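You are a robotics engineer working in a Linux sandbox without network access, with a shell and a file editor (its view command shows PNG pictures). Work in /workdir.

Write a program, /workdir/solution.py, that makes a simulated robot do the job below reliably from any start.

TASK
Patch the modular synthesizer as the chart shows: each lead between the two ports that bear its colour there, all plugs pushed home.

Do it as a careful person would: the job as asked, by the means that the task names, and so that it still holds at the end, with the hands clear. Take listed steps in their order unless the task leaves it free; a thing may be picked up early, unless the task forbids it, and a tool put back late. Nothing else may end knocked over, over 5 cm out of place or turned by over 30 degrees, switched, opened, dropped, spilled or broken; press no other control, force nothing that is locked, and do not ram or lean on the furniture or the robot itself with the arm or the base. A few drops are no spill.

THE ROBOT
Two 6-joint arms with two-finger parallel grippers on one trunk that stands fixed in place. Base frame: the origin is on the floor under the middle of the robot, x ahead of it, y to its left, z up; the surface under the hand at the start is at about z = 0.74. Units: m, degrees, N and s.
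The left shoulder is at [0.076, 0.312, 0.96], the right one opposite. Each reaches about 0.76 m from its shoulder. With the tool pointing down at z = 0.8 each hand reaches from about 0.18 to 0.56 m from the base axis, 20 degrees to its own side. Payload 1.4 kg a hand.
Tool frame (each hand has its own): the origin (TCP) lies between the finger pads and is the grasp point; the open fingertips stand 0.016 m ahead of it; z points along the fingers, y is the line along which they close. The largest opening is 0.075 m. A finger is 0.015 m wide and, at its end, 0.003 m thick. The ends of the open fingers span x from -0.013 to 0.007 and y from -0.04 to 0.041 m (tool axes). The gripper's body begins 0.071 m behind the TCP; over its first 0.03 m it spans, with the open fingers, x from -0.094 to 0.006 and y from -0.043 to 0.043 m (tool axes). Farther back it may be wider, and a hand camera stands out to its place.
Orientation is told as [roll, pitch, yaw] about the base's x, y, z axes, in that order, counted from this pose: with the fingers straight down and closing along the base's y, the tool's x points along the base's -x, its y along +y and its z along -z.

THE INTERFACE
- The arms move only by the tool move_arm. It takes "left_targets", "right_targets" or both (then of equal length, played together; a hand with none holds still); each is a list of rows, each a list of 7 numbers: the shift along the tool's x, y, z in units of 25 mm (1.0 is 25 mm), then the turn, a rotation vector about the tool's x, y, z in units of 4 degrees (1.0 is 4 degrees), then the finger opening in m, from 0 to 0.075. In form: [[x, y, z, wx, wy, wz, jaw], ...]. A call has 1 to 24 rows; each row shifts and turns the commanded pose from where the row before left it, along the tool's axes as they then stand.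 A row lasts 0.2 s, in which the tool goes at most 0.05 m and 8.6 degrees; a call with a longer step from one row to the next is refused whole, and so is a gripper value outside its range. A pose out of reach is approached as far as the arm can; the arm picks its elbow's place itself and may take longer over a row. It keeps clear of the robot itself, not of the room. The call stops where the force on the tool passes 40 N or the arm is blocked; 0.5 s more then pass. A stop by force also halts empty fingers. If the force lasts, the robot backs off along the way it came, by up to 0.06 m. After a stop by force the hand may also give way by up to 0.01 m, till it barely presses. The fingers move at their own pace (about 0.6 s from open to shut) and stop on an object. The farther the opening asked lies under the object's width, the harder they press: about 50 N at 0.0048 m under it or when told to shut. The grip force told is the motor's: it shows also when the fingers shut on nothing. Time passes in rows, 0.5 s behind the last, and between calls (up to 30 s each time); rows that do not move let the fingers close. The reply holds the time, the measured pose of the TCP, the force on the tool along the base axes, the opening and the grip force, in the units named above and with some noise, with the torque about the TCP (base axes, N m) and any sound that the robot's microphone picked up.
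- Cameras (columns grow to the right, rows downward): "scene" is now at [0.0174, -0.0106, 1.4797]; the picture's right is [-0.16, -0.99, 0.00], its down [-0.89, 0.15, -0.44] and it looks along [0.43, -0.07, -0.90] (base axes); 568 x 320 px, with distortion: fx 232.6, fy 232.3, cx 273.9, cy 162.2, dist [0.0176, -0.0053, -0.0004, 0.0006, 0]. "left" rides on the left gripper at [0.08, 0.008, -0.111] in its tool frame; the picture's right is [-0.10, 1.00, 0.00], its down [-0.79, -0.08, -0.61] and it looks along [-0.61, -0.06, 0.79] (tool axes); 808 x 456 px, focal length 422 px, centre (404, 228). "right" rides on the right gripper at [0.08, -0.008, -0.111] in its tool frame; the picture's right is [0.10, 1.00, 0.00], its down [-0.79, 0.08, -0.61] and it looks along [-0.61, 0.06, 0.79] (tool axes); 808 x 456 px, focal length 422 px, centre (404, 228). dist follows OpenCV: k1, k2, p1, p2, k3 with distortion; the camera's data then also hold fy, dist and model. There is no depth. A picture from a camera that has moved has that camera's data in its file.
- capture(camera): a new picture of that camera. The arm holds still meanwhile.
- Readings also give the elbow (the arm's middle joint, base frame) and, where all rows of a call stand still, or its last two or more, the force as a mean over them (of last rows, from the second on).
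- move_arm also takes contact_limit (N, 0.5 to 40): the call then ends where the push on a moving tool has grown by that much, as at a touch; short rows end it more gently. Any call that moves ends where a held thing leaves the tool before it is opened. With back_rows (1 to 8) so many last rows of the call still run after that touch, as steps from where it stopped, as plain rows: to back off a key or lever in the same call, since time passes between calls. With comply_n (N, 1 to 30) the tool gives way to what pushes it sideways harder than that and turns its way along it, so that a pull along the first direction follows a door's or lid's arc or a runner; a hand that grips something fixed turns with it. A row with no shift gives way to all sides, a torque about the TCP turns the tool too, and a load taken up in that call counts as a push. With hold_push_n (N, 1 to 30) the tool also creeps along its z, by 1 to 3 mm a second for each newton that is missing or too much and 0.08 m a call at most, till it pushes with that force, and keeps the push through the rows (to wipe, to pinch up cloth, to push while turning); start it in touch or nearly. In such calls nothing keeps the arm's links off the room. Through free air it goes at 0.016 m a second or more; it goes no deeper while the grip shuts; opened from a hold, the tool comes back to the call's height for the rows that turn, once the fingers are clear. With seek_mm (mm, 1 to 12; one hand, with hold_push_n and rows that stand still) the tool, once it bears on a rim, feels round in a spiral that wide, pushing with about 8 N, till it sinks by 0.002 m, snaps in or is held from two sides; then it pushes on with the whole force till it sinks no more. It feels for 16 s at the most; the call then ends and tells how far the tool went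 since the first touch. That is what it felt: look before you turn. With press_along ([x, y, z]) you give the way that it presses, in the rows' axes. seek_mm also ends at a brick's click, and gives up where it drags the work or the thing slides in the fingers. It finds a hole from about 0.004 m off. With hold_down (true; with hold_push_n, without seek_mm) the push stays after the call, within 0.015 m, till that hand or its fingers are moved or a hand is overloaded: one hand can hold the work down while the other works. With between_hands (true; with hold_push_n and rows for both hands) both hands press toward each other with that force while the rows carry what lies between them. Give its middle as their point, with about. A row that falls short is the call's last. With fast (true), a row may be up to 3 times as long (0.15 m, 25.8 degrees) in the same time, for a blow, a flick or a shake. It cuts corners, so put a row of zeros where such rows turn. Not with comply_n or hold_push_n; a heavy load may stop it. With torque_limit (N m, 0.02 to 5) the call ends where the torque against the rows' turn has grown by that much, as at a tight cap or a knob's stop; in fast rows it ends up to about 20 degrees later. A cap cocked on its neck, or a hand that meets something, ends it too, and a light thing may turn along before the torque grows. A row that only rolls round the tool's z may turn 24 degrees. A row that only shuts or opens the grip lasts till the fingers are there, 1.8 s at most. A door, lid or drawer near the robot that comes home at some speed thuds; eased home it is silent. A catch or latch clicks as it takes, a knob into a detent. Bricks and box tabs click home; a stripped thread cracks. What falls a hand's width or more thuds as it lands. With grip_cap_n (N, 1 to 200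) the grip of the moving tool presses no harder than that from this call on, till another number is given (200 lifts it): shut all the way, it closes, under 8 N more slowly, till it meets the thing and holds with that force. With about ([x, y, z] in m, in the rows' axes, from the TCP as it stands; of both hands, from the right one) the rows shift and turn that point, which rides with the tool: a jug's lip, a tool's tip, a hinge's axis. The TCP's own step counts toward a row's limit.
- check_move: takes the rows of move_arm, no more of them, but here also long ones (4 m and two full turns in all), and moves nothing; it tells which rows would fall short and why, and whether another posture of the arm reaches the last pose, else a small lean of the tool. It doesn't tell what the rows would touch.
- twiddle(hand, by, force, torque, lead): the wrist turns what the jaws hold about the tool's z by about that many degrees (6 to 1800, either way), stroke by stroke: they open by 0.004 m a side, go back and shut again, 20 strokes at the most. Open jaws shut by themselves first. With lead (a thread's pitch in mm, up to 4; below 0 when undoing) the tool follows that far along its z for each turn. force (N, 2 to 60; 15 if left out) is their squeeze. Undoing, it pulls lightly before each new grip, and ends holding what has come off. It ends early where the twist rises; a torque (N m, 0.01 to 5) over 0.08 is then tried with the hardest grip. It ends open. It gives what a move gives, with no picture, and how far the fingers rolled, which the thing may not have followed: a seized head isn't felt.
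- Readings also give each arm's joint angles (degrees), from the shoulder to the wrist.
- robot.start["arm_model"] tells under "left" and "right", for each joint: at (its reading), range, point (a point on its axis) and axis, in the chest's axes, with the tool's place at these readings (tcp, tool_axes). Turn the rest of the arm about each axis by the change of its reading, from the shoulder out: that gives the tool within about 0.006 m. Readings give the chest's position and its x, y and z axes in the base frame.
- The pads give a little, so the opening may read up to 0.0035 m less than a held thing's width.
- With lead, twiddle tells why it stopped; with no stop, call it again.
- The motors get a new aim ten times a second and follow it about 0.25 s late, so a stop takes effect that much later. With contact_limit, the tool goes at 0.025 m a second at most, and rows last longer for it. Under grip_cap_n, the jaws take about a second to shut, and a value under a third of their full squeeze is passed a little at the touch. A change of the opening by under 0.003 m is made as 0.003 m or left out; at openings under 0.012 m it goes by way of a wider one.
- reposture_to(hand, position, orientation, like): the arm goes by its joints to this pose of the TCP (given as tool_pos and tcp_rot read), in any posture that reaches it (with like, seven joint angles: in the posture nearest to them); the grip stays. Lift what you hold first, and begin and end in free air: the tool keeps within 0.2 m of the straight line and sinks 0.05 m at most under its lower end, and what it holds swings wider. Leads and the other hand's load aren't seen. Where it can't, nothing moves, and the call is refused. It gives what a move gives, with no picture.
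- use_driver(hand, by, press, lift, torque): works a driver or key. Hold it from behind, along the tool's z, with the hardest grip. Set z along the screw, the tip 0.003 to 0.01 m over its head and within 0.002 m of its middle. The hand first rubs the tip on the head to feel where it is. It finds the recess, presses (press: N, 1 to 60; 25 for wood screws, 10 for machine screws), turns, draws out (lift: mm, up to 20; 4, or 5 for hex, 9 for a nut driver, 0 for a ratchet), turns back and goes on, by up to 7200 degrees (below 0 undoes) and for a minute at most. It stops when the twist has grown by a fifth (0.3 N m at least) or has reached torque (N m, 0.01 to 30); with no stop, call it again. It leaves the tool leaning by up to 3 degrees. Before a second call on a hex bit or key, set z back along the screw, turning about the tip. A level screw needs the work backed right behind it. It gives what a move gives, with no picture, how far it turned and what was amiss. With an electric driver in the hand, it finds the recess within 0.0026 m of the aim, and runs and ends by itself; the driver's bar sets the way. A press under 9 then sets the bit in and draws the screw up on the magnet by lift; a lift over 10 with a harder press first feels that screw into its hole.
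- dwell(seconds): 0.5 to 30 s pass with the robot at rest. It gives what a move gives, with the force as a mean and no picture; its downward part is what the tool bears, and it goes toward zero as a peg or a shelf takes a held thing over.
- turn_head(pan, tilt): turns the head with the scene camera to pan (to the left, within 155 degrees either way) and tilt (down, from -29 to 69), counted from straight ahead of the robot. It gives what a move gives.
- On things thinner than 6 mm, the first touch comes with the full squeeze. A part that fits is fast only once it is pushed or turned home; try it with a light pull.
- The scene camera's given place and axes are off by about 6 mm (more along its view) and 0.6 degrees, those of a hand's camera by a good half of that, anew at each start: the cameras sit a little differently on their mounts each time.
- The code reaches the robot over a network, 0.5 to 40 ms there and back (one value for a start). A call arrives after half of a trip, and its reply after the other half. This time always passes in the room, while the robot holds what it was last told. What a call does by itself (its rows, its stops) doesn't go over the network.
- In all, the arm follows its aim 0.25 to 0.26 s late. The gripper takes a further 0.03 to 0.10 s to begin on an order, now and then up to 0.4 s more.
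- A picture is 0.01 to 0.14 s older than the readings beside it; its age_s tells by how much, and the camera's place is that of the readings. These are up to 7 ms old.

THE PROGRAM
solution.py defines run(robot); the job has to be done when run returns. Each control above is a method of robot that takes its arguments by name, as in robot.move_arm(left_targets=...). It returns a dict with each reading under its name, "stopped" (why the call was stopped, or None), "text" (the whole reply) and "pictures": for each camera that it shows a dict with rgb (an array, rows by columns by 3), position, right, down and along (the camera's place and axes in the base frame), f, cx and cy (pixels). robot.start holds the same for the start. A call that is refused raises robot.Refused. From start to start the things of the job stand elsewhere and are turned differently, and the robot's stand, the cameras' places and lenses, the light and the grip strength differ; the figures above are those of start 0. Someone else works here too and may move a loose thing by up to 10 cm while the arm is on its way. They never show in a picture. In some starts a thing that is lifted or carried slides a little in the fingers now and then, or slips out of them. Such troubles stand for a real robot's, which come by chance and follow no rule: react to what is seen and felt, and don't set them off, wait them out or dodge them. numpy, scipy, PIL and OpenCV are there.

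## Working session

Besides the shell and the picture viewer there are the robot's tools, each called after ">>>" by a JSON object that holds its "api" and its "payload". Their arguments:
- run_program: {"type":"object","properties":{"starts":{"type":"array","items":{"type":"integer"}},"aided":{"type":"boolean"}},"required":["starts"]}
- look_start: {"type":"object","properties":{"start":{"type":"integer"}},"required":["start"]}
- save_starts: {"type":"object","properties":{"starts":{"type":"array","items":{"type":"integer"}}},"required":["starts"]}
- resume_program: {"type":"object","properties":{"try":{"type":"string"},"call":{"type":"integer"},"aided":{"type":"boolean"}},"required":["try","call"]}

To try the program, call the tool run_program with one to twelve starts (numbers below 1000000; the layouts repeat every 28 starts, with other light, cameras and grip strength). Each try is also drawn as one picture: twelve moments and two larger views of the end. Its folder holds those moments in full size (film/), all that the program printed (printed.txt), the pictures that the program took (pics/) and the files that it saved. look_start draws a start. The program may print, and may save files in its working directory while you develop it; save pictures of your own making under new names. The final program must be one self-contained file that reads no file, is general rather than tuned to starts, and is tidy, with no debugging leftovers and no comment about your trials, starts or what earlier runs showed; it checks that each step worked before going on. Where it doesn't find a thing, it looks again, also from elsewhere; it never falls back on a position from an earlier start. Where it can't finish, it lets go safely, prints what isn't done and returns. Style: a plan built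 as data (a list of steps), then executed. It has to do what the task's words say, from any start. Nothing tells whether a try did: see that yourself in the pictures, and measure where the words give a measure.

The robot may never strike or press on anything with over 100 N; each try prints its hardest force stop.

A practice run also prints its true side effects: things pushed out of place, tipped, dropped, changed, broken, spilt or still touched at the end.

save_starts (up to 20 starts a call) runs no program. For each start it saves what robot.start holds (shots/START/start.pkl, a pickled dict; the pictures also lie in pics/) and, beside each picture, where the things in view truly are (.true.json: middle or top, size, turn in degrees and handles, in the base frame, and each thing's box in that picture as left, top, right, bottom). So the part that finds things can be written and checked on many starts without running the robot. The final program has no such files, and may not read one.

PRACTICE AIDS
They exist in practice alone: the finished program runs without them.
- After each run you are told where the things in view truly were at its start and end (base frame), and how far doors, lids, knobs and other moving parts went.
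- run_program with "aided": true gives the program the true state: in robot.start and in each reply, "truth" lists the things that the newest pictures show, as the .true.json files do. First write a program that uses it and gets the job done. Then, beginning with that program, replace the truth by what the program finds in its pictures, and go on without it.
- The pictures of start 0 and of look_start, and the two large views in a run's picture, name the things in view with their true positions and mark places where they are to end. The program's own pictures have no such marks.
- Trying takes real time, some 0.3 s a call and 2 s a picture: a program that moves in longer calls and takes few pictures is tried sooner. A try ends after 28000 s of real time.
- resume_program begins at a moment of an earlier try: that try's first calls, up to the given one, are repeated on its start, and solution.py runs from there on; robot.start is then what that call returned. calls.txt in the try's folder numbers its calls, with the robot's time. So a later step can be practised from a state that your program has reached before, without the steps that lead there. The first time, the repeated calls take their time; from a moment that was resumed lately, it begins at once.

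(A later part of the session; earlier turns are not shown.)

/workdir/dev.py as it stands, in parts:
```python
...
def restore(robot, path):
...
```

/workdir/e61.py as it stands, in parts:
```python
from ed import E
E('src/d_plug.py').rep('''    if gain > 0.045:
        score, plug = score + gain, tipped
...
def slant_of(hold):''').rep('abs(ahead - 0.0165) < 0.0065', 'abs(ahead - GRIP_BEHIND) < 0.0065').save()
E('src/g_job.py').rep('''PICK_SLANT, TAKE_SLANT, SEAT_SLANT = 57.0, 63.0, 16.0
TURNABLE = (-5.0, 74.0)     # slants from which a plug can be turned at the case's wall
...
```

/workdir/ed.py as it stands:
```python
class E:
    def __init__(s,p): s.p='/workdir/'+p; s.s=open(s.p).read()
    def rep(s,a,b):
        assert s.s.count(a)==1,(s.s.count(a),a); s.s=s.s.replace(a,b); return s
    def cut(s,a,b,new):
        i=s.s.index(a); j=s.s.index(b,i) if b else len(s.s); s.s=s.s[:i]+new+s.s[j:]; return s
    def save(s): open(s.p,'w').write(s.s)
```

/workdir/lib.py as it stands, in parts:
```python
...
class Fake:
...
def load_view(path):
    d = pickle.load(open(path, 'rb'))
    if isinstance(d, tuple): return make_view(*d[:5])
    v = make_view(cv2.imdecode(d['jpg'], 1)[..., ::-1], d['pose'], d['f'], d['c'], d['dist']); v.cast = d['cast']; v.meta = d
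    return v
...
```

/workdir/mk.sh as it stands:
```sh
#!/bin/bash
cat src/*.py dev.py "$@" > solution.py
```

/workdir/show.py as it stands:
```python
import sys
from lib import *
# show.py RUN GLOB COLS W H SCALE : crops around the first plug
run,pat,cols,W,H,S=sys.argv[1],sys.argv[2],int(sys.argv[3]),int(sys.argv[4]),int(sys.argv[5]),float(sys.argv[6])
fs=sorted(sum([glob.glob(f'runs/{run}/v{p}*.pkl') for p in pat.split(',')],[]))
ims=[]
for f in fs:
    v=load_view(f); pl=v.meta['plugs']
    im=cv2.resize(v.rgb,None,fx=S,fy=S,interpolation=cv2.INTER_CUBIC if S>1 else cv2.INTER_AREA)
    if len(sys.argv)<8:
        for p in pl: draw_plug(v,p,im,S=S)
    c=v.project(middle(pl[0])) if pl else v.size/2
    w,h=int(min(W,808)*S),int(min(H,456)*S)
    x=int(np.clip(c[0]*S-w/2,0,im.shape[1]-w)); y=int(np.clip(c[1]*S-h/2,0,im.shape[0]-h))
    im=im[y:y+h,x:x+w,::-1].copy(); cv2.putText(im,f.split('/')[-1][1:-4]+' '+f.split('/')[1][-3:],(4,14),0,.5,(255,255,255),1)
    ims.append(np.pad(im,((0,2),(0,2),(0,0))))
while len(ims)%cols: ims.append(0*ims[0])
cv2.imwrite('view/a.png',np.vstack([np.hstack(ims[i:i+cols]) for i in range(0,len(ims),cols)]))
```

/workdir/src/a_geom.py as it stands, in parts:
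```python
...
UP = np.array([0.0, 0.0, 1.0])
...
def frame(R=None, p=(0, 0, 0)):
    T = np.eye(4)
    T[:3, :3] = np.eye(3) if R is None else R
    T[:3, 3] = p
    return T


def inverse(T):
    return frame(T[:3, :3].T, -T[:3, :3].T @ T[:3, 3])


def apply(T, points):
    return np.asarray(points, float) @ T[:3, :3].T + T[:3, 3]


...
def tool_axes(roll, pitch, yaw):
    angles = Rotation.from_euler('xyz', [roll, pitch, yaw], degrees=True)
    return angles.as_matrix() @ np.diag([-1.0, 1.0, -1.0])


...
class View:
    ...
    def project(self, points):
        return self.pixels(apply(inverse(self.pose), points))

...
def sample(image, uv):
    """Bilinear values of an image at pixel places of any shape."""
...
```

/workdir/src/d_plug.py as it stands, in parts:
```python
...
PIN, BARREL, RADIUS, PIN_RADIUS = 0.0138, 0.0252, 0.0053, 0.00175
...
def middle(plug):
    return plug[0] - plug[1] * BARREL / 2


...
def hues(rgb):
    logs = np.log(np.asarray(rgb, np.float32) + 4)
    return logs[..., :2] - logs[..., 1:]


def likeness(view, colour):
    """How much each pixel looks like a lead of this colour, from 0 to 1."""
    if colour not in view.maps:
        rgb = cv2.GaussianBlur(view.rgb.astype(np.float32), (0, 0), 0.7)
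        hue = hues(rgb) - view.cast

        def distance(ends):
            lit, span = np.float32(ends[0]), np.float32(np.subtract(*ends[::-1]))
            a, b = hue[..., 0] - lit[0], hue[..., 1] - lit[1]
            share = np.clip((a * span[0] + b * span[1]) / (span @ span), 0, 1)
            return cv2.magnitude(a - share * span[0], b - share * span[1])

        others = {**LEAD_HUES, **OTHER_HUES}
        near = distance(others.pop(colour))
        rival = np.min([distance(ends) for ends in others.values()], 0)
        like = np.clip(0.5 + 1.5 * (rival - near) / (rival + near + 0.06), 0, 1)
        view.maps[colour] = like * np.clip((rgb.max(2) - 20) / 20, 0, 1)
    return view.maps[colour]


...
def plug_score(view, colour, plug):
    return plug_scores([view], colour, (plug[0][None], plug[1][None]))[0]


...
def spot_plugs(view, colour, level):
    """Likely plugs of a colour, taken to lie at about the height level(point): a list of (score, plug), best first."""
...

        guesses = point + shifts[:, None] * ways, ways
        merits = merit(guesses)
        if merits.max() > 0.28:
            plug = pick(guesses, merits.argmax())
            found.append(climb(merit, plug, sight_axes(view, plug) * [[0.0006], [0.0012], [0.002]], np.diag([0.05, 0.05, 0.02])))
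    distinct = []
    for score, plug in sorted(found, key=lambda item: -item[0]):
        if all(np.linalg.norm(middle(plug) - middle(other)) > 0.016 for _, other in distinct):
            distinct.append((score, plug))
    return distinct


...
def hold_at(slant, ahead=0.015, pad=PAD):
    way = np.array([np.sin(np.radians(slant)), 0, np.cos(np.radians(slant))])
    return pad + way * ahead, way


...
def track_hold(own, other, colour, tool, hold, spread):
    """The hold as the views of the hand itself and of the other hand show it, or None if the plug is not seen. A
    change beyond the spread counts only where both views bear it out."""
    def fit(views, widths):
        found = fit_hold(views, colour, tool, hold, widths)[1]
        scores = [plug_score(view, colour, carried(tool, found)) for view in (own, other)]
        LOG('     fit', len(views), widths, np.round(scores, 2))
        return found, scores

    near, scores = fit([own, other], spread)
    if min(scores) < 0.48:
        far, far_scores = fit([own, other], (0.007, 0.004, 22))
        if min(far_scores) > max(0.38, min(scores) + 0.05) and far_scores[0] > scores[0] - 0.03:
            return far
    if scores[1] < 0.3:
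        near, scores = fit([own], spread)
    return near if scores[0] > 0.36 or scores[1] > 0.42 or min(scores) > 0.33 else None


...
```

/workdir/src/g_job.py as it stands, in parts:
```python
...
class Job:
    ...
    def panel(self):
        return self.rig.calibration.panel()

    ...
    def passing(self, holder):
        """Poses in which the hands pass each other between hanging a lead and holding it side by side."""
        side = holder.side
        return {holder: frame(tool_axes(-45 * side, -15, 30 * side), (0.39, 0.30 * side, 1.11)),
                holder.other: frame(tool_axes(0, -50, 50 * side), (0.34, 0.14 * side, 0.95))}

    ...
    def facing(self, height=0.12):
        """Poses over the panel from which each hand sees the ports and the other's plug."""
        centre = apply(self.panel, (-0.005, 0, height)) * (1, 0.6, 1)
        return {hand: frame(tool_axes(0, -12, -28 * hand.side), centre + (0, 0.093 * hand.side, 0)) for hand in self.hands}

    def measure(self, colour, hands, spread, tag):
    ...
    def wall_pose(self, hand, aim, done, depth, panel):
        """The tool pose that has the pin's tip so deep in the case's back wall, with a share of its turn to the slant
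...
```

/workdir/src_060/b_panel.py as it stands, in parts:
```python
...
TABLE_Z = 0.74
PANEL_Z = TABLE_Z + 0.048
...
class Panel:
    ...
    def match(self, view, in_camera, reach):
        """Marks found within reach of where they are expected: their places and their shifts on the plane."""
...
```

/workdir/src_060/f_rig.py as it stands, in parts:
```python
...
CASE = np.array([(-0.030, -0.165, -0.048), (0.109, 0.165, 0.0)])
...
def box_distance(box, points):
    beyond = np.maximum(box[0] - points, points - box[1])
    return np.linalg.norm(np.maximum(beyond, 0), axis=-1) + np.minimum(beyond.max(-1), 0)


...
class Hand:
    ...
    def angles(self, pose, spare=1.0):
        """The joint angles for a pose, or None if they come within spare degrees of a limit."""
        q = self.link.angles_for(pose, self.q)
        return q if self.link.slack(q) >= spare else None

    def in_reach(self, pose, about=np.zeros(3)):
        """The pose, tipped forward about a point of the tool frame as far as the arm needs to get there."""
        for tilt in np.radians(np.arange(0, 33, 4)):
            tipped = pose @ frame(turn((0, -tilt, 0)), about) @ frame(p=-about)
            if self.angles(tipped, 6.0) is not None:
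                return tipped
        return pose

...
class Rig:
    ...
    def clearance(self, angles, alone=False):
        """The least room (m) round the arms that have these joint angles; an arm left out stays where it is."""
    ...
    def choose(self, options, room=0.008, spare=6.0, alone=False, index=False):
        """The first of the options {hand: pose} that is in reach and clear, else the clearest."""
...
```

```bash
cd /workdir && grep -n "TROUBLE\|out of reach, appr" runs/062_start600006/log.txt | cut -c1-330; n=$(grep -n TROUBLE runs/062_start600006/log.txt | cut -d: -f1); sed -n "$((n-14)),$((n+14))p" runs/062_start600006/log.txt | cut -c1-200
```

```text
654:#296 move_arm t=384.2  L 3 [0.3192, 0.075, 0.9765] F[1.8, -2.8, 1.5] w0.0099/52.9 R 3 [0.3262, -0.0879, 0.9648] F[0.1, -0.9, 1.8] w0.0095/53.6  ['left hand out of reach, approached as far as the arm can: row 1 (row 1: the arm would meet the other arm; short by 0.017 m and 0.0 degrees)']
656:TROUBLE a move was stopped or fell short
880:#394 move_arm t=504.4 {'hold_push_n': 24, 'about': [-0.0008871620840019438, 2.8423946654566845e-05, 0.028489847987896486]} L 8 [0.3627, -0.0489, 0.8184] F[-2.9, 4.1, 8.6] w0.0099/52.7  ["left hand out of reach, approached as far as the arm can: row 2 (row 2: the arm would meet the robot's body; short by 0.0 m and 0.0 degrees
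882:#395 move_arm t=505.1 {'hold_push_n': 30, 'about': [-0.0008871620840019438, 2.8423946654566845e-05, 0.028489847987896486]} L 8 [0.362, -0.0493, 0.8174] F[-0.5, 1.5, 10.5] w0.0099/53.5  ["left hand out of reach, approached as far as the arm can: row 1 (row 1: the arm would meet the robot's body; short by 0.0 m and 0.0 degrees
884:#396 move_arm t=505.9 {'hold_push_n': 30, 'about': [-0.0008871620840019438, 2.8423946654566845e-05, 0.028489847987896486]} L 8 [0.3625, -0.0488, 0.817] F[-0.8, 0.3, 12.1] w0.0099/53.0  ["left hand out of reach, approached as far as the arm can: row 1 (row 1: the arm would meet the robot's body; short by 0.0 m and 0.0 degrees
886:#397 move_arm t=506.6 {'hold_push_n': 30, 'about': [-0.0008871620840019438, 2.8423946654566845e-05, 0.028489847987896486]} L 8 [0.3625, -0.0488, 0.817] F[-1.1, 0.9, 11.6] w0.0099/53.2  ["left hand out of reach, approached as far as the arm can: row 1 (row 1: the arm would meet the robot's body; short by 0.0 m and 0.0 degrees
#290 capture left 
   hanging 0.76 [-0.6 -0.1  0.1] [ 0.02  0.1  -0.99] [ 3.4 -0.8  5.2] 
   settle [ 1.1 -3.4 -5.3] 1.1
#291 move_arm t=377.5  L 1 [0.3973, -0.1954, 0.9165] F[-2.3, 3.6, 0.3] w0.0448/0.0  
   settle [ 0.8  0.3 -0.2] 0.3
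#292 move_arm t=378.6 {'grip_cap_n': 200} L 1 [0.3966, -0.1953, 0.9151] F[-1.7, 3.0, 0.2] w0.0099/53.0  
#293 dwell t=379.6 {'seconds': 0.5}  
#294 capture left 
   caught 0 67.9 [16.4 -3.6]
CHECKPOINT taken 294
#295 move_arm t=383.5  L 15 [0.3197, 0.0744, 0.9776] F[2.7, -1.8, 0.4] w0.0099/53.1 R 15 [0.3253, -0.0917, 0.9841] F[0.2, 0.9, 0.9] w0.0095/52.5  
   arrived [[3.7, 0.6], [2.7, 0.3]]
#296 move_arm t=384.2  L 3 [0.3192, 0.075, 0.9765] F[1.8, -2.8, 1.5] w0.0099/52.9 R 3 [0.3262, -0.0879, 0.9648] F[0.1, -0.9, 1.8] w0.0095/53.6  ['left hand out of reach, approached as far as the arm c
   arrived [[70.5, 0.6], [50.2, 0.2]]
TROUBLE a move was stopped or fell short
CHECKPOINT trouble 296
#297 move_arm t=385.0 {'grip_cap_n': 200} L 1 [0.3192, 0.075, 0.9765] F[1.6, -2.0, 0.6] w0.0099/52.8  
#298 move_arm t=385.7 {'grip_cap_n': 200} R 1 [0.3266, -0.0886, 0.9645] F[-0.3, 0.1, 0.1] w0.0095/53.0  
#299 move_arm t=386.4  L 1 [0.3191, 0.0753, 0.976] F[3.6, -2.1, 0.7] w0.0099/53.3 R 1 [0.326, -0.0888, 0.9639] F[1.0, 1.1, 0.9] w0.0095/53.4  
   arrived [[0.6, 0.1], [0.6, 0.2]]
#300 move_arm t=387.6  L 3 [0.324, 0.0749, 0.9066] F[-0.1, -0.4, 0.9] w0.0099/52.7 R 3 [0.3272, -0.0939, 0.9157] F[0.5, 0.2, 1.2] w0.0095/53.1  
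   arrived [[1.4, 0.6], [1.0, 0.4]]
#301 dwell t=388.6 {'seconds': 0.5}  
#302 capture left 
#303 capture right 
   panel left 34 [0.9 0.2]
   panel right 34 [1.  0.1]
     fit 2 (0.003, 0.003, 9) [0.62 0.77]
   hold left True [12.4 -0.4 15.8] 60.4 [16.1 -4.8] tilt 48.2 
```

```bash
cd /workdir && n=$(grep -n "======= white" runs/062_start600008/log.txt | head -1| cut -d: -f1); tail -n +$n runs/062_start600008/log.txt | grep -v "settle\|arrived\|dwell\|panel \|travel\|capture\|standing" | grep -v "^#" | cut -c1-150 | head -90
```

```text
======= white
   plug white 0.44 [ 0.449  -0.4901  0.7522] [ 0.72 -0.69 -0.03] 
   search: no pose in reach is clear
   search: no pose in reach is clear
   plug white 0.5 [ 0.3305 -0.1803  0.7935] [-0.02 -1.   -0.05] 
   plug white 0.45 [ 0.3526 -0.1907  0.7923] [-0.99  0.13  0.  ] 
   plug white 0.45 [ 0.3333 -0.1473  0.7948] [ 0.17  0.98 -0.04] 
   plug white 0.41 [0.4559 0.04   0.7945] [-0.68  0.73  0.04] 
   plug white 0.41 [0.3522 0.0839 0.7944] [0.14 0.99 0.08] 
   search: no pose in reach is clear
   plug white 0.53 [ 0.7222 -0.3485  0.7531] [-0.02  1.    0.06] 
   plug white 0.47 [ 0.33   -0.1678  0.7926] [ 0.17  0.98 -0.04] 
   plug white 0.45 [ 0.3916 -0.1868  0.7934] [-0.89  0.46 -0.  ] 
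   plug white 0.44 [0.3966 0.0722 0.7929] [-1.    0.05  0.08] 
   plug white 0.42 [0.274  0.1536 0.7515] [-0.96 -0.28  0.06] 
   search: no pose in reach is clear
   plug white 0.44 [0.4069 0.0678 0.7939] [ 0.91 -0.4   0.06] 
   plug white 0.43 [0.4192 0.0817 0.7935] [ 0.21  0.98 -0.01] 
   plug white 0.41 [0.426  0.0637 0.7954] [ 0.95 -0.31 -0.01] 
   search: no pose in reach is clear
   plug white 0.59 [ 0.3217 -0.3163  0.7508] [0.13 0.99 0.04] 
   plug white 0.49 [0.3762 0.0853 0.7936] [0.66 0.75 0.02] 
   plug white 0.43 [0.3741 0.0546 0.7952] [-0.74 -0.67 -0.05] 
   plug white 0.43 [0.3984 0.0705 0.7929] [-1.    0.05  0.02] 
   plug white 0.43 [0.4036 0.0497 0.7922] [-0.98 -0.2   0.07] 
   plug white 0.42 [0.2741 0.153  0.7521] [-0.97 -0.25  0.01] 
   plug white 0.73 [ 0.322  -0.3132  0.7562] [ 0.13  0.99 -0.05] 
   plug white 0.7 [ 0.3576 -0.3148  0.7512] [0.08 1.   0.01] 
   plug white 0.48 [ 0.2996 -0.3914  0.7523] [-0.13 -0.99  0.01] 
   plug white 0.44 [ 0.3279 -0.4036  0.7518] [ 1.   -0.04 -0.03] 
   plug white 0.72 [ 0.3223 -0.3132  0.7562] [ 0.14  0.99 -0.02] 
   plug white 0.68 [ 0.3571 -0.3151  0.7549] [ 0.09  1.   -0.03] 
   plug white 0.44 [ 0.3027 -0.3477  0.7532] [0.04 1.   0.  ] 
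   plug white 0.42 [ 0.3292 -0.3738  0.7526] [-0.06 -1.   -0.02] 
CHECKPOINT picked 532
   hanging 0.78 [ 5.8 -0.  -9.2] [ 0.09 -0.07 -0.99] [-10.2  -0.   96.3] 
   hanging 0.7 [ 1.1 -0.4 -0.2] [ 0.01  0.08 -1.  ] [-18.6  -3.6  45.2] 
   hanging 0.67 [-0.6 -1.7 -0.3] [ 0.03  0.06 -1.  ] [ 5.5 -6.   4.4] 
   hanging 0.65 [ 0.1 -4.1  0. ] [ 0.05  0.01 -1.  ] [-3.8 -2.7  2.8] 
   caught 0 62.0 [16.3 -6. ]
CHECKPOINT taken 551
     fit 2 (0.003, 0.003, 9) [0.54 0.65]
   hold left True [12.4 -0.2 15.6] 63.1 [16.3 -4.2] tilt 51.5 
     fit 2 (0.003, 0.003, 9) [0.55 0.48]
   hold right True [ 6.7  0.1 20.8] 55.8 [13.8  1.3] tilt 43.9 
CHECKPOINT wall 557
   short [12.7 10.4] [16. 16.] [np.float64(-2.2), np.float64(-2.2)]
   short [11.2  8.6] [16. 16.] [np.float64(-2.1), np.float64(-2.2)]
   short [9.1 1.5] [16. 16.] [np.float64(-0.8), np.float64(-0.9)]
   short [ 4.7 -1.3] [16. 16.] [np.float64(0.9), np.float64(-0.5)]
   short [-3.  -1.9] [16. 16.] [np.float64(2.9), np.float64(-0.4)]
     fit 2 (0.003, 0.003, 9) [0.51 0.64]
   hold left True [ 0.5 -0.4 24.1] 17.8 [12.9 -0.6] tilt 6.5 
     fit 2 (0.003, 0.003, 9) [0.46 0.46]
     fit 2 (0.007, 0.004, 22) [0.46 0.46]
   hold right True [-1.7  0.5 26.2] 20.1 [14.1  2.7] tilt 8.3 
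CHECKPOINT turned 568
CHECKPOINT over 569
     fit 2 (0.002, 0.0012, 4) [0.51 0.33]
     fit 2 (0.007, 0.004, 22) [0.48 0.4 ]
   hold left True [ 0.9 -0.1 23.7] 18.4 [12.7 -1. ] tilt 1.0 
   tip - port [-3.8  2.9  9.2] [-0.02  0.   -1.  ] heading -35 ahead 0.04
   nose 7.5 [-1.4 -0.3 -6.3]
   nose -3.7 True
CHECKPOINT seated 584
CHECKPOINT over 585
     fit 2 (0.002, 0.0012, 4) [0.3 0.3]
     fit 2 (0.007, 0.004, 22) [0.3  0.31]
   hold right False [-1.7  0.5 26.2] 20.1 [14.1  2.7] tilt 0.6 
TROUBLE the plug has slid in the fingers
CHECKPOINT trouble 588
     fit 2 (0.003, 0.003, 9) [0.53 0.7 ]
   hold left True [-0.6 -0.2 27.4] 15.8 [15.7  0.9] tilt 3.8 
     fit 2 (0.003, 0.003, 9) [0.41 0.46]
     fit 2 (0.007, 0.004, 22) [0.41 0.46]
   hold right True [-1.4  0.2 26.3] 20.8 [14.3  2.6] tilt 8.5 
CHECKPOINT turned 605
CHECKPOINT over 606
     fit 2 (0.002, 0.0012, 4) [0.46 0.38]
     fit 2 (0.007, 0.004, 22) [0.46 0.39]
   hold left True [-0.2 -0.  26.6] 17.2 [15.1  0.7] tilt 1.6 
   tip - port [-0.5 -0.4 14.6] [-0.03  0.01 -1.  ] heading -35 ahead 0.04
   nose 6.0 [-0.6  0.2 -7.8]
   nose -3.6 True
CHECKPOINT seated 621
CHECKPOINT over 622
     fit 2 (0.002, 0.0012, 4) [0.35 0.35]
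     fit 2 (0.007, 0.004, 22) [0.35 0.35]
   hold right True [-2.1  0.2 27.7] 20.9 [15.3  3.8] tilt 0.3 
   tip - port [ 0.5 -0.3  7.3] [-0.01  0.   -1.  ] heading 35 ahead 0.02
```

```bash
cd /workdir && ls runs/062_start600008 | grep white | tr '\n' ' '; python3 show.py 062_start600008 '048*_loose_white,049*_loose_white,0588*' 2 808 456 0.9
```

```text
v0506_loose_white.pkl v0509_loose_white.pkl v0512_loose_white.pkl v0515_loose_white.pkl v0518_loose_white.pkl v0521_loose_white.pkl v0524_loose_white.pkl v0527_loose_white.pkl v0537_hang_white.pkl v0540_hang_white.pkl v0543_hang_white.pkl v0546_hang_white.pkl v0551_caught_white.pkl v0556_before_white_left+.pkl v0556_before_white_left.pkl v0556_before_white_right+.pkl v0556_before_white_right.pkl v0568_after_white_left+.pkl v0568_after_white_left.pkl v0568_after_white_right+.pkl v0568_after_white_right.pkl v0572_seat_white_left+.pkl v0572_seat_white_left.pkl v0588_seat_white_right+.pkl v0588_seat_white_right.pkl v0605_before_white_left+.pkl v0605_before_white_left.pkl v0605_before_white_right+.pkl v0605_before_white_right.pkl v0609_seat_white_left+.pkl v0609_seat_white_left.pkl v0625_seat_white_right+.pkl v0625_seat_white_right.pkl 
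```

View /workdir/view/a.png

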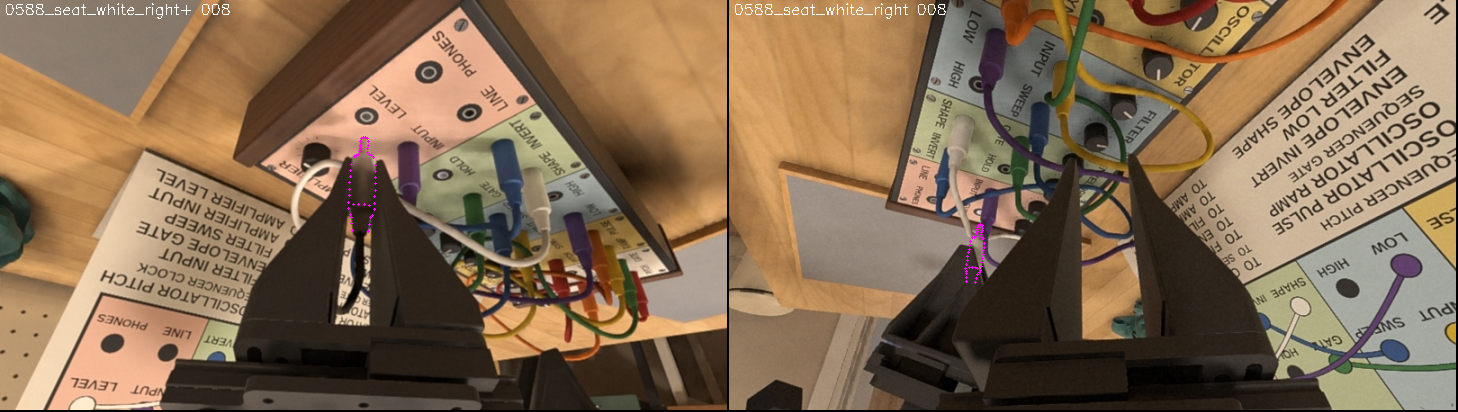

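```bash
cd /workdir && python3 - <<'E'
import glob,re
for d in sorted(glob.glob('runs/05[0-9]_*')+glob.glob('runs/06*')+glob.glob('runs/04[5-9]*')):
    fits=[];col=''
    for l in open(d+'/log.txt'):
        if l.startswith('======='): col=l.split()[1]
        m=re.match(r'     fit (\d) \((.*?)\) \[(.*?)\]',l)
        if m: fits.append((m[1],m[2].split(', ')[2],[float(x) for x in m[3].split()]))
        m=re.match(r'   hold (\w+) (\w+) \[.*?\] (\S+) \[(.*?)\]',l)
        if m:
            if fits and (m[2]=='False' or max(fits[0][2])<0.40 or min(fits[0][2])<0.27): print(d[5:],col,m[1],m[2],m[3],m[4],fits)
            fits=[]
E
python3 show.py 062_start600008 '0506*,0509*,0512*,0521*' 2 808 456 0.9
```

```text
053_start500040 green left True 28.3 14.3  0.9 [('2', '4', [0.57, 0.21]), ('2', '22', [0.58, 0.22]), ('1', '4', [0.58, 0.2])]
053_start500040 white right True 18.9 15.   3.4 [('2', '4', [0.41, 0.16]), ('2', '22', [0.39, 0.27]), ('1', '4', [0.44, 0.14])]
053_start500044 green left True 59.0 13.8  0.  [('2', '9', [0.39, 0.39]), ('2', '22', [0.57, 0.62])]
053_start500044 white right False 28.3 13.3  1.6 [('2', '4', [0.34, 0.15]), ('2', '22', [0.4, 0.19]), ('1', '4', [0.41, 0.09])]
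053_start500044 white right True 31.8 13.8  3.3 [('2', '4', [0.34, 0.33]), ('2', '22', [0.33, 0.34])]
053_start500045 green left True 18.5 14.4  1.1 [('2', '4', [0.44, 0.26]), ('2', '22', [0.44, 0.26]), ('1', '4', [0.44, 0.24])]
053_start500051 white right True 26.1 14.2  1.7 [('2', '4', [0.51, 0.24]), ('2', '22', [0.5, 0.26]), ('1', '4', [0.51, 0.23])]
059_start599985 white right True 15.1 16.3  2.4 [('2', '4', [0.55, 0.2]), ('2', '22', [0.54, 0.2]), ('1', '4', [0.55, 0.2])]
059_start599986 yellow left True 14.7  9.5 -9.2 [('2', '9', [0.46, 0.23]), ('2', '22', [0.59, 0.61])]
059_start599986 yellow left True 15.3  9.9 -8.3 [('2', '9', [0.42, 0.21]), ('2', '22', [0.55, 0.55])]
059_start599986 yellow left True 32.2  11.3 -10.7 [('2', '9', [0.36, 0.34]), ('2', '22', [0.47, 0.42])]
059_start599987 white right True 25.8 13.7  2.2 [('2', '4', [0.55, 0.25]), ('2', '22', [0.54, 0.25]), ('1', '4', [0.56, 0.24])]
059_start599988 white right True 17.9 15.   3.7 [('2', '4', [0.42, 0.25]), ('2', '22', [0.41, 0.25]), ('1', '4', [0.42, 0.23])]
059_start599990 blue left True 21.4 15.4  2.3 [('2', '4', [0.66, 0.24]), ('2', '22', [0.66, 0.24]), ('1', '4', [0.67, 0.23])]
059_start599990 white right True 22.5 14.6  3.  [('2', '4', [0.39, 0.29]), ('2', '22', [0.38, 0.29]), ('1', '4', [0.39, 0.25])]
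059_start599991 green left True 26.6 14.2  1.3 [('2', '4', [0.56, 0.21]), ('2', '22', [0.54, 0.22]), ('1', '4', [0.57, 0.2])]
059_start599991 blue left True 20.5 12.9  1.2 [('2', '4', [0.59, 0.25]), ('2', '22', [0.61, 0.07]), ('1', '4', [0.61, 0.24])]
059_start599991 white right True 21.5 15.4  3.1 [('2', '4', [0.43, 0.22]), ('2', '22', [0.44, 0.28]), ('1', '4', [0.47, 0.21])]
059_start599992 white right True 26.6 14.2  2.5 [('2', '4', [0.58, 0.22]), ('2', '22', [0.59, 0.22]), ('1', '4', [0.58, 0.18])]
062_start599994 green left True 22.2 13.3 -0.6 [('2', '4', [0.58, 0.15]), ('2', '22', [0.62, 0.11]), ('1', '4', [0.58, 0.14])]
062_start599995 white left True 26.6 11.7 -2.6 [('2', '4', [0.55, 0.13]), ('2', '22', [0.6, 0.11]), ('1', '4', [0.56, 0.13])]
062_start599996 green left True 21.2 11.8 -0.2 [('2', '4', [0.43, 0.18]), ('2', '22', [0.46, -0.01]), ('1', '4', [0.45, 0.16])]
062_start599996 blue left True 20.5 13.9  2.4 [('2', '4', [0.56, 0.23]), ('2', '22', [0.56, 0.24]), ('1', '4', [0.56, 0.23])]
062_start599997 white left True 28.9 10.6 -1.9 [('2', '4', [0.55, 0.24]), ('2', '22', [0.54, 0.05]), ('1', '4', [0.55, 0.22])]
062_start599998 white right True 20.3 15.  3. [('2', '4', [0.59, 0.19]), ('2', '22', [0.59, 0.2]), ('1', '4', [0.59, 0.19])]
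062_start600002 green left True 21.4 12.4  0.4 [('2', '4', [0.48, 0.22]), ('2', '22', [0.54, -0.0]), ('1', '4', [0.53, 0.13])]
062_start600003 green left True 22.5 12.2 -0.1 [('2', '4', [0.55, 0.16]), ('2', '22', [0.54, 0.17]), ('1', '4', [0.55, 0.15])]
062_start600003 white right True 24.5 15.   3.2 [('2', '4', [0.56, 0.25]), ('2', '22', [0.55, 0.26]), ('1', '4', [0.57, 0.24])]
062_start600006 yellow left True 30.3 10.9  0.5 [('2', '4', [0.56, 0.26]), ('2', '22', [0.56, 0.26]), ('1', '4', [0.57, 0.25])]
062_start600006 green left True 22.5 12.9 -0.3 [('2', '4', [0.56, 0.24]), ('2', '22', [0.57, 0.09]), ('1', '4', [0.58, 0.22])]
062_start600008 white right False 20.1 14.1  2.7 [('2', '4', [0.3, 0.3]), ('2', '22', [0.3, 0.31])]
062_start600008 white right True 20.9 15.3  3.8 [('2', '4', [0.35, 0.35]), ('2', '22', [0.35, 0.35])]
```

View /workdir/view/a.png

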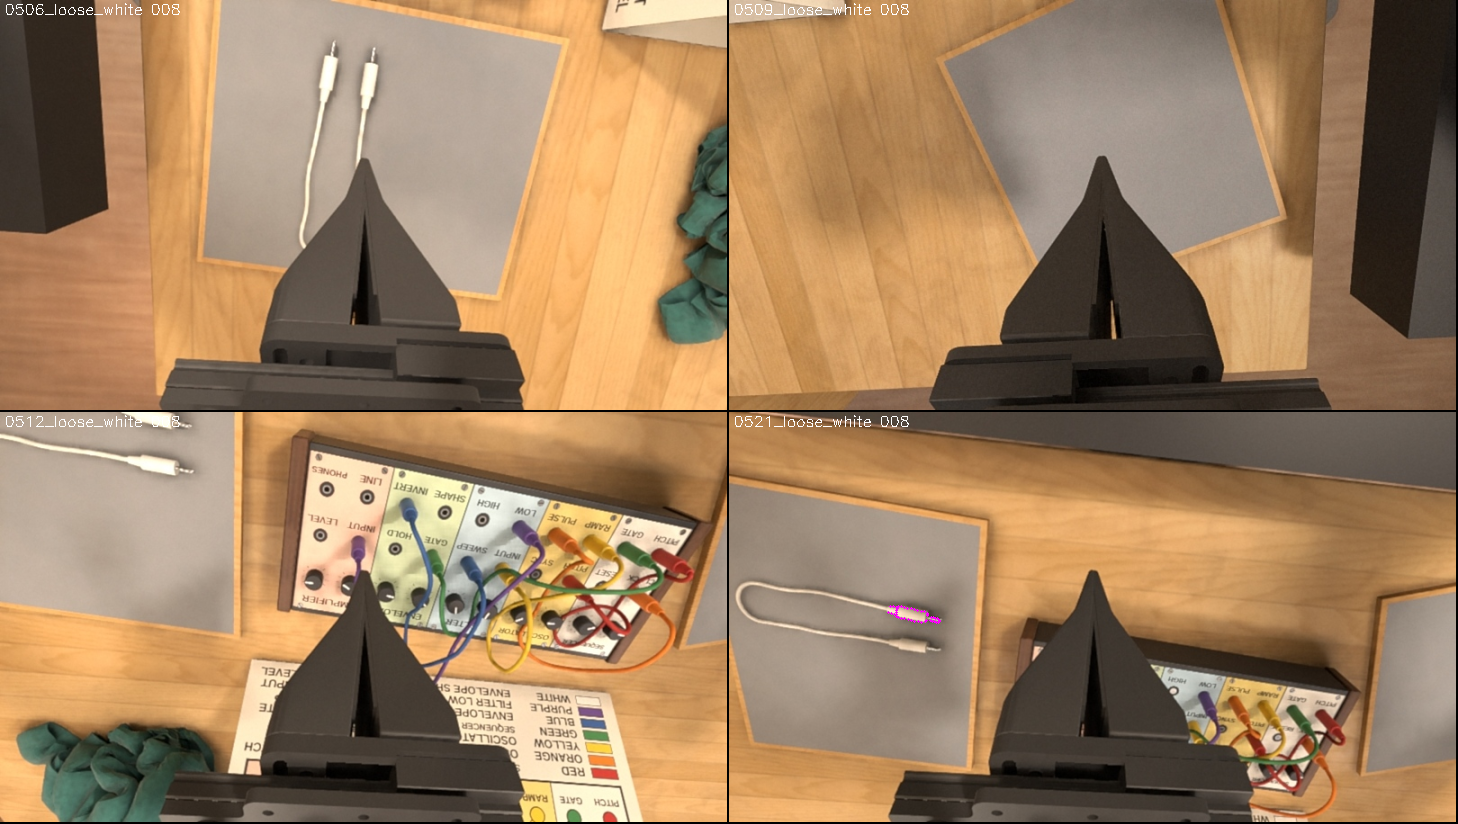

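```bash
cd /workdir && cat > t60.py <<'E'
from lib import *
import sys
for f in sys.argv[1:]:
    v=load_view(f); print(f[5:], v.cast)
    g=v.rgb.min(2); m=cv2.erode(np.uint8(g>cv2.medianBlur(g,121)*1.3),np.ones((5,5)))>0
    m[:, 480:]=0; m[:,:300]=0
    px=v.rgb[m]; print(len(px), np.percentile(px,[10,50,90],axis=0).tolist(), np.percentile(likeness(v,'white')[m],[10,50,90]))
E
python3 t60.py runs/062_start600008/v0506_loose_white.pkl; for d in runs/062* runs/059*; do awk '/^======= white/{w++} w==1&&/plug white/{if(n++<2) printf "%s ", $3} END{printf "| "}' $d/log.txt; done
```

```text
062_start600008/v0506_loose_white.pkl [0.091 0.101]
1469 [[93.0, 82.0, 72.80000000000001], [174.0, 155.0, 137.0], [255.0, 255.0, 249.0]] [0. 1. 1.]
0.76 0.75 | 0.73 0.73 | 0.78 0.78 | 0.78 0.76 | 0.79 0.79 | 0.75 0.75 | 0.77 0.76 | 0.79 0.77 | 0.8 0.8 | 0.44 0.5 | 0.8 0.78 | 0.75 0.75 | 0.74 0.41 | 0.59 0.41 | 0.77 0.75 | 0.78 0.76 | 0.76 0.74 | 0.76 0.75 | 0.78 0.77 | 0.79 0.79 | 
```

```bash
cd /workdir && cat > t60.py <<'E'
from lib import *
import sys
v=load_view(sys.argv[1])
print(v.rgb[84,356:376].tolist())
L=likeness(v,'white').copy()
print(np.round(L[84,356:376],1))
lev=lambda p: TABLE_Z+0.012
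print([(round(s,2),np.round(middle(p),3)) for s,p in spot_plugs(v,'white',lev)][:5])
cv2.imwrite('view/a.png',cv2.resize(np.hstack([v.rgb[20:180,320:460,::-1]]+[np.dstack([np.uint8(x[20:180,320:460]*255)]*3) for x in (L,v.maps['white'])]),None,fx=3,fy=3))
E
python3 t60.py runs/062_start600008/v0506_loose_white.pkl
```

```text
[[175, 158, 138], [239, 227, 203], [255, 251, 227], [255, 253, 232], [255, 255, 240], [255, 255, 245], [254, 255, 250], [255, 255, 253], [253, 255, 252], [254, 254, 252], [255, 255, 251], [255, 255, 247], [255, 253, 238], [255, 254, 233], [254, 247, 219], [235, 224, 196], [159, 144, 121], [114, 99, 80], [117, 103, 90], [125, 111, 100]]
[1.  1.  0.5 0.2 0.  0.  0.  0.  0.  0.  0.  0.  0.  0.3 0.7 1.  1.  1.  1.  1. ]
[(np.float64(0.46), array([ 0.556, -0.24 ,  0.752])), (np.float64(0.43), array([ 0.452, -0.493,  0.752])), (np.float64(0.38), array([ 0.297, -0.48 ,  0.752])), (np.float64(0.34), array([ 0.511, -0.282,  0.752])), (np.float64(0.31), array([ 0.499, -0.482,  0.751]))]
```

View /workdir/view/a.png

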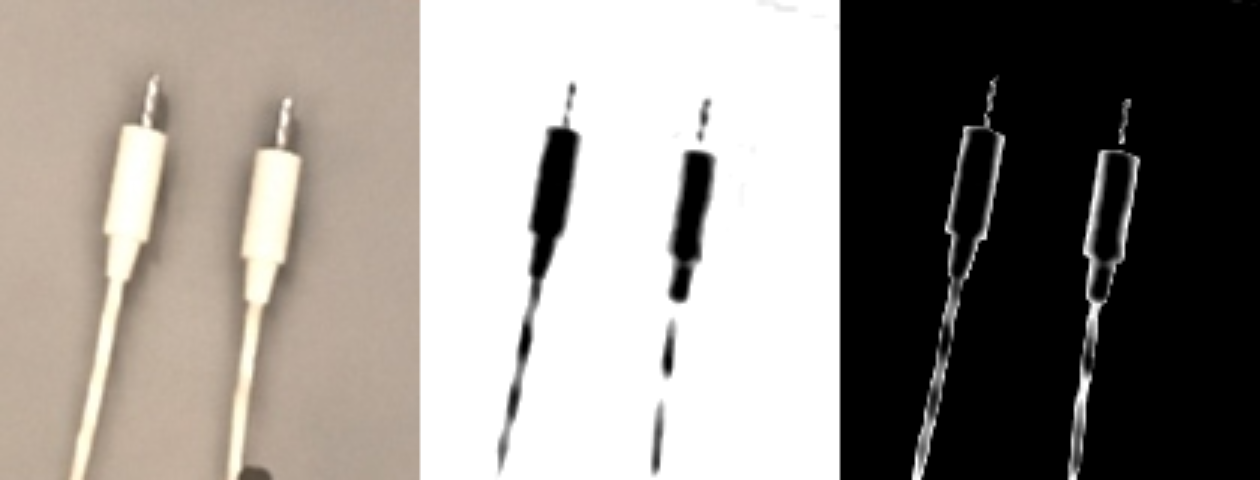

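```bash
cd /workdir && cat > t61.py <<'E'
from lib import *
import sys, collections
R=collections.defaultdict(list)
for f in sorted(glob.glob('runs/0[56]*/v*_loose_*.pkl')):
    d=pickle.load(open(f,'rb'))
    if not d['plugs']: continue
    v=load_view(f); colour=f.split('_')[-1][:-4].strip('+'); p=d['plugs'][0]
    uv=v.project(p[0]-np.outer(np.linspace(.004,.022,8),p[1])+UP*.004)
    px=np.median(sample(v.rgb,uv),0)
    R[colour].append((px.max(),f[5:],px,np.round(hues(px)-v.cast,2),round(float(np.mean(sample(likeness(v,colour),uv))),2),round(float(plug_score(v,colour,p)),2)))
for c,l in R.items():
    print(c,len(l),'clipped',sum(x[0]>=250 for x in l))
    for x in sorted(l,key=lambda x:x[4])[:3]: print('   ',*x[1:])
E
timeout 560 python3 t61.py
```

```text
orange 84 clipped 2
    059_start599984/v0121_loose_orange.pkl [232.  140.   73.5] [0.42 0.54] 0.58 0.68
    059_start599984/v0118_loose_orange.pkl [242. 147.  73.] [0.42 0.6 ] 0.69 0.64
    053_start500039/v0126_loose_orange.pkl [222.  132.5  68.5] [0.46 0.58] 0.95 0.65
red 78 clipped 0
    053_start500039/v0042_loose_red.pkl [207.5  84.5  77. ] [0.83 0.03] 1.0 0.65
    053_start500039/v0045_loose_red.pkl [201.5  86.   79. ] [0.79 0.03] 1.0 0.66
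    053_start500039/v0048_loose_red.pkl [99.5 29.  23. ] [1.1  0.15] 1.0 0.64
yellow 85 clipped 3
    059_start599986/v0422_loose_yellow.pkl [211.5 166.   69. ] [0.16 0.74] 0.31 0.53
    059_start599986/v0419_loose_yellow.pkl [234.5 185.5  73. ] [0.16 0.79] 0.64 0.56
    059_start599986/v0431_loose_yellow.pkl [225.  172.5  56. ] [0.19 0.97] 0.87 0.5
green 78 clipped 0
    053_start500039/v0325_loose_green.pkl [ 83.5 135.5  85.5] [-0.49  0.39] 1.0 0.61
    053_start500039/v0328_loose_green.pkl [ 81.5 131.5  81. ] [-0.48  0.41] 1.0 0.61
    053_start500039/v0331_loose_green.pkl [ 73.5 120.   74. ] [-0.49  0.41] 1.0 0.64
blue 78 clipped 0
    053_start500039/v0417_loose_blue.pkl [ 92.5 122.5 172.5] [-0.31 -0.39] 1.0 0.62
    053_start500039/v0420_loose_blue.pkl [ 85. 106. 149.] [-0.25 -0.39] 1.0 0.64
    053_start500039/v0423_loose_blue.pkl [25. 39. 60.] [-0.43 -0.45] 1.0 0.61
purple 78 clipped 0
    053_start500039/v0506_loose_purple.pkl [117.   88.5 143. ] [ 0.25 -0.52] 1.0 0.64
    053_start500039/v0509_loose_purple.pkl [ 94.   70.5 117. ] [ 0.25 -0.54] 1.0 0.61
    053_start500039/v0512_loose_purple.pkl [ 86.   63.5 105.5] [ 0.27 -0.54] 1.0 0.64
white 83 clipped 19
    062_start599994/v0503_loose_white.pkl [246. 244. 227.] [-0.04 -0.02] 0.73 0.54
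    062_start600008/v0527_loose_white.pkl [254.5 236.  208. ] [-0.02  0.02] 0.77 0.51
    062_start600003/v0510_loose_white.pkl [254. 254. 253.] [ 0.02 -0.05] 0.91 0.55
```

```bash
cd /workdir && python3 - <<'E'
from ed import E
E('src/d_plug.py').rep('''        hue = hues(rgb) - view.cast
''','''        hue = hues(rgb) - view.cast * np.clip((255 - rgb.min(2, keepdims=True)) / 45, 0, 1)     # none on burnt-out white
''').rep('''    return near if scores[0] > 0.36 or scores[1] > 0.42 or min(scores) > 0.33 else None
''','''    least = 0.25 if colour == 'white' else 0.36     # a white plug in shade hardly stands out
    return near if scores[0] > least or scores[1] > 0.42 or min(scores) > 0.33 else None
''').save()
E
cat > t62.py <<'E'
from lib import *
LOG=lambda *a:None
for f in sorted(glob.glob('runs/062_start600008/v*_loose_white.pkl')+glob.glob('runs/059_start599987/v*_loose_white.pkl')):
    v=load_view(f); P=v.meta['panel']
    lev=lambda p: PANEL_Z+RADIUS if box_distance(CASE[:,:2],apply(inverse(P),p)[:2])<0 else TABLE_Z+.012
    print(f[5:],[(round(float(s),2),np.round(middle(p)[:2],2).tolist()) for s,p in spot_plugs(v,'white',lev)][:3])
for d in sorted(glob.glob('runs/062*')+glob.glob('runs/059*')+glob.glob('runs/053*')):
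    f=sorted(glob.glob(d+'/ck_*_turned.pkl'),key=lambda s:int(s.split('_')[-2]))[3]
    r=Fake(); job=restore(r,f); rig=job.rig
    out=[]
    for h in (0.19,0.15,0.12):
        out.append(round(1000*rig.clearance({a:a.angles(p) for a,p in job.facing(h).items()})))
    up=[round(1000*rig.clearance({a:a.angles(a.in_reach(p)) for a,p in job.passing(h).items()})) for h in job.hands]
    print(d[5:],np.round(job.panel[:2,3],3),out,up)
E
timeout 560 python3 t62.py
```

```text
059_start599987/v0519_loose_white.pkl [(0.59, [0.64, 0.13]), (0.43, [0.44, 0.41]), (0.35, [0.06, 0.34])]
059_start599987/v0522_loose_white.pkl [(0.79, [0.31, -0.31]), (0.78, [0.35, -0.31]), (0.46, [0.6, -0.25])]
059_start599987/v0525_loose_white.pkl [(0.74, [0.35, -0.31]), (0.72, [0.31, -0.31]), (0.51, [0.37, -0.4])]
059_start599987/v0528_loose_white.pkl [(0.77, [0.35, -0.31]), (0.72, [0.31, -0.31]), (0.44, [0.37, -0.37])]
062_start600008/v0506_loose_white.pkl [(0.76, [0.36, -0.31]), (0.75, [0.32, -0.31]), (0.46, [0.56, -0.24])]
062_start600008/v0509_loose_white.pkl [(0.48, [0.57, 0.16]), (0.42, [0.59, 0.15]), (0.37, [0.05, 0.3])]
062_start600008/v0512_loose_white.pkl [(0.64, [0.36, -0.32]), (0.49, [0.33, -0.18]), (0.46, [0.42, 0.08])]
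062_start600008/v0515_loose_white.pkl [(0.69, [0.36, -0.32]), (0.67, [0.32, -0.32]), (0.53, [0.72, -0.35])]
062_start600008/v0518_loose_white.pkl [(0.46, [0.46, 0.08]), (0.45, [0.57, 0.16]), (0.44, [0.42, 0.08])]
062_start600008/v0521_loose_white.pkl [(0.59, [0.32, -0.32]), (0.53, [0.57, 0.14]), (0.49, [0.38, 0.09])]
062_start600008/v0524_loose_white.pkl [(0.73, [0.32, -0.31]), (0.52, [0.36, -0.32]), (0.48, [0.3, -0.39])]
062_start600008/v0527_loose_white.pkl [(0.73, [0.32, -0.31]), (0.67, [0.36, -0.32]), (0.43, [0.33, -0.37])]
053_start500039 [ 0.285 -0.006] [3, 2, 2] [81, 84]
053_start500040 [ 0.333 -0.116] [8, 8, 7] [83, 84]
053_start500041 [ 0.289 -0.002] [3, 3, 2] [85, 84]
053_start500044 [ 0.312 -0.043] [7, 6, 5] [84, 84]
053_start500045 [ 0.358 -0.116] [12, 11, 11] [85, 84]
053_start500051 [ 0.374 -0.048] [17, 16, 15] [85, 83]
059_start599984 [0.315 0.005] [8, 7, 6] [84, 83]
059_start599985 [ 0.371 -0.049] [15, 14, 13] [83, 82]
059_start599986 [ 0.366 -0.05 ] [15, 14, 14] [85, 85]
059_start599987 [ 0.367 -0.054] [12, 11, 11] [85, 84]
059_start599988 [ 0.353 -0.052] [13, 13, 12] [84, 83]
059_start599989 [ 0.322 -0.067] [9, 9, 8] [74, 83]
059_start599990 [ 0.335 -0.059] [11, 10, 9] [83, 82]
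059_start599991 [ 0.351 -0.043] [13, 13, 12] [84, 84]
059_start599992 [ 0.36  -0.057] [14, 13, 13] [85, 84]
059_start599993 [ 0.359 -0.048] [5, 5, 4] [85, 84]
062_start599994 [ 0.351 -0.047] [11, 11, 11] [84, 84]
062_start599995 [ 0.33  -0.036] [10, 10, 9] [83, 83]
062_start599996 [ 0.356 -0.042] [13, 12, 11] [84, 84]
062_start599997 [ 0.315 -0.053] [1, 0, -1] [82, 84]
062_start599998 [ 0.357 -0.062] [12, 12, 11] [85, 85]
062_start600002 [ 0.362 -0.044] [12, 11, 11] [85, 84]
062_start600003 [ 0.334 -0.054] [11, 10, 10] [84, 84]
062_start600006 [ 0.317 -0.053] [-5, -5, -5] [74, 85]
062_start600007 [ 0.36  -0.038] [2, 1, 1] [86, 80]
062_start600008 [ 0.363 -0.042] [15, 14, 14] [84, 83]
```

```bash
cd /workdir && python3 - <<'E'
from ed import E
E('src/g_job.py').rep('''        return {hand: frame(tool_axes(0, -12, -28 * hand.side), centre + (0, 0.093 * hand.side, 0)) for hand in self.hands}
''','''        return self.rig.choose(({hand: frame(tool_axes(0, -12, -28 * hand.side), centre + (0, y * hand.side, 0))
                                 for hand in self.hands} for y in (0.093, 0.097, 0.101, 0.106)), room=0.003, spare=1.0)
''').save()
E('src/d_plug.py').rep('''        if all(np.linalg.norm(middle(plug) - middle(other)) > 0.016 for _, other in distinct):
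            distinct.append((score, plug))
''','''        if all(np.linalg.norm(middle(plug) - middle(other)) > 0.016 for _, other in distinct):
            distinct.append((score - 0.04 * (colour == 'white'), plug))     # much else is white, too
''').save()
E
cat > t62.py <<'E'
from lib import *
LOG=lambda *a:None
for d in sorted(glob.glob('runs/062*')+glob.glob('runs/053*')):
    f=sorted(glob.glob(d+'/ck_*_turned.pkl'),key=lambda s:int(s.split('_')[-2]))[3]
    r=Fake(); job=restore(r,f); rig=job.rig
    out=[]
    for h in (0.19,0.12,0.06):
        try: F=job.facing(h); out.append((round(1000*rig.clearance({a:a.angles(p) for a,p in F.items()})), round(500*(F[job.hands[0]]-F[job.hands[1]])[1,3])))
        except Trouble: out.append(None)
    w=[]
    for h in job.hands: h.held=hold_at(60)
    for done in (0,1):
        w.append(round(1000*rig.clearance({a:a.angles(job.wall_pose(a,8,done,0.004,job.panel)) for a in job.hands})))
    print(d[5:],np.round(job.panel[:2,3],3),out,w)
E
timeout 560 python3 t62.py
```

```text
053_start500039 [ 0.285 -0.006] [(11, 97), (10, 97), (9, 97)] [14, 9]
053_start500040 [ 0.333 -0.116] [(8, 93), (7, 93), (6, 93)] [17, 13]
053_start500041 [ 0.289 -0.002] [(3, 93), (11, 97), (10, 97)] [17, 11]
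053_start500044 [ 0.312 -0.043] [(7, 93), (5, 93), (4, 93)] [17, 13]
053_start500045 [ 0.358 -0.116] [(12, 93), (11, 93), (10, 93)] [18, 11]
053_start500051 [ 0.374 -0.048] [(17, 93), (15, 93), (14, 93)] [15, 15]
062_start599994 [ 0.351 -0.047] [(11, 93), (11, 93), (10, 93)] [18, 16]
062_start599995 [ 0.33  -0.036] [(10, 93), (9, 93), (8, 93)] [17, 16]
062_start599996 [ 0.356 -0.042] [(13, 93), (11, 93), (10, 93)] [18, 15]
062_start599997 [ 0.315 -0.053] [(10, 97), (8, 97), (6, 97)] [13, 6]
062_start599998 [ 0.357 -0.062] [(12, 93), (11, 93), (10, 93)] [18, 18]
062_start600002 [ 0.362 -0.044] [(12, 93), (11, 93), (10, 93)] [18, 17]
062_start600003 [ 0.334 -0.054] [(11, 93), (10, 93), (9, 93)] [17, 16]
062_start600006 [ 0.317 -0.053] [(4, 97), (3, 97), (11, 101)] [9, 2]
062_start600007 [ 0.36  -0.038] [(10, 97), (10, 97), (10, 97)] [13, 6]
062_start600008 [ 0.363 -0.042] [(15, 93), (14, 93), (13, 93)] [18, 18]
```

```bash
cd /workdir && ./mk.sh x1.py && python3 -c "import solution" && cp -r src src_063
```

```text
(no output)
```

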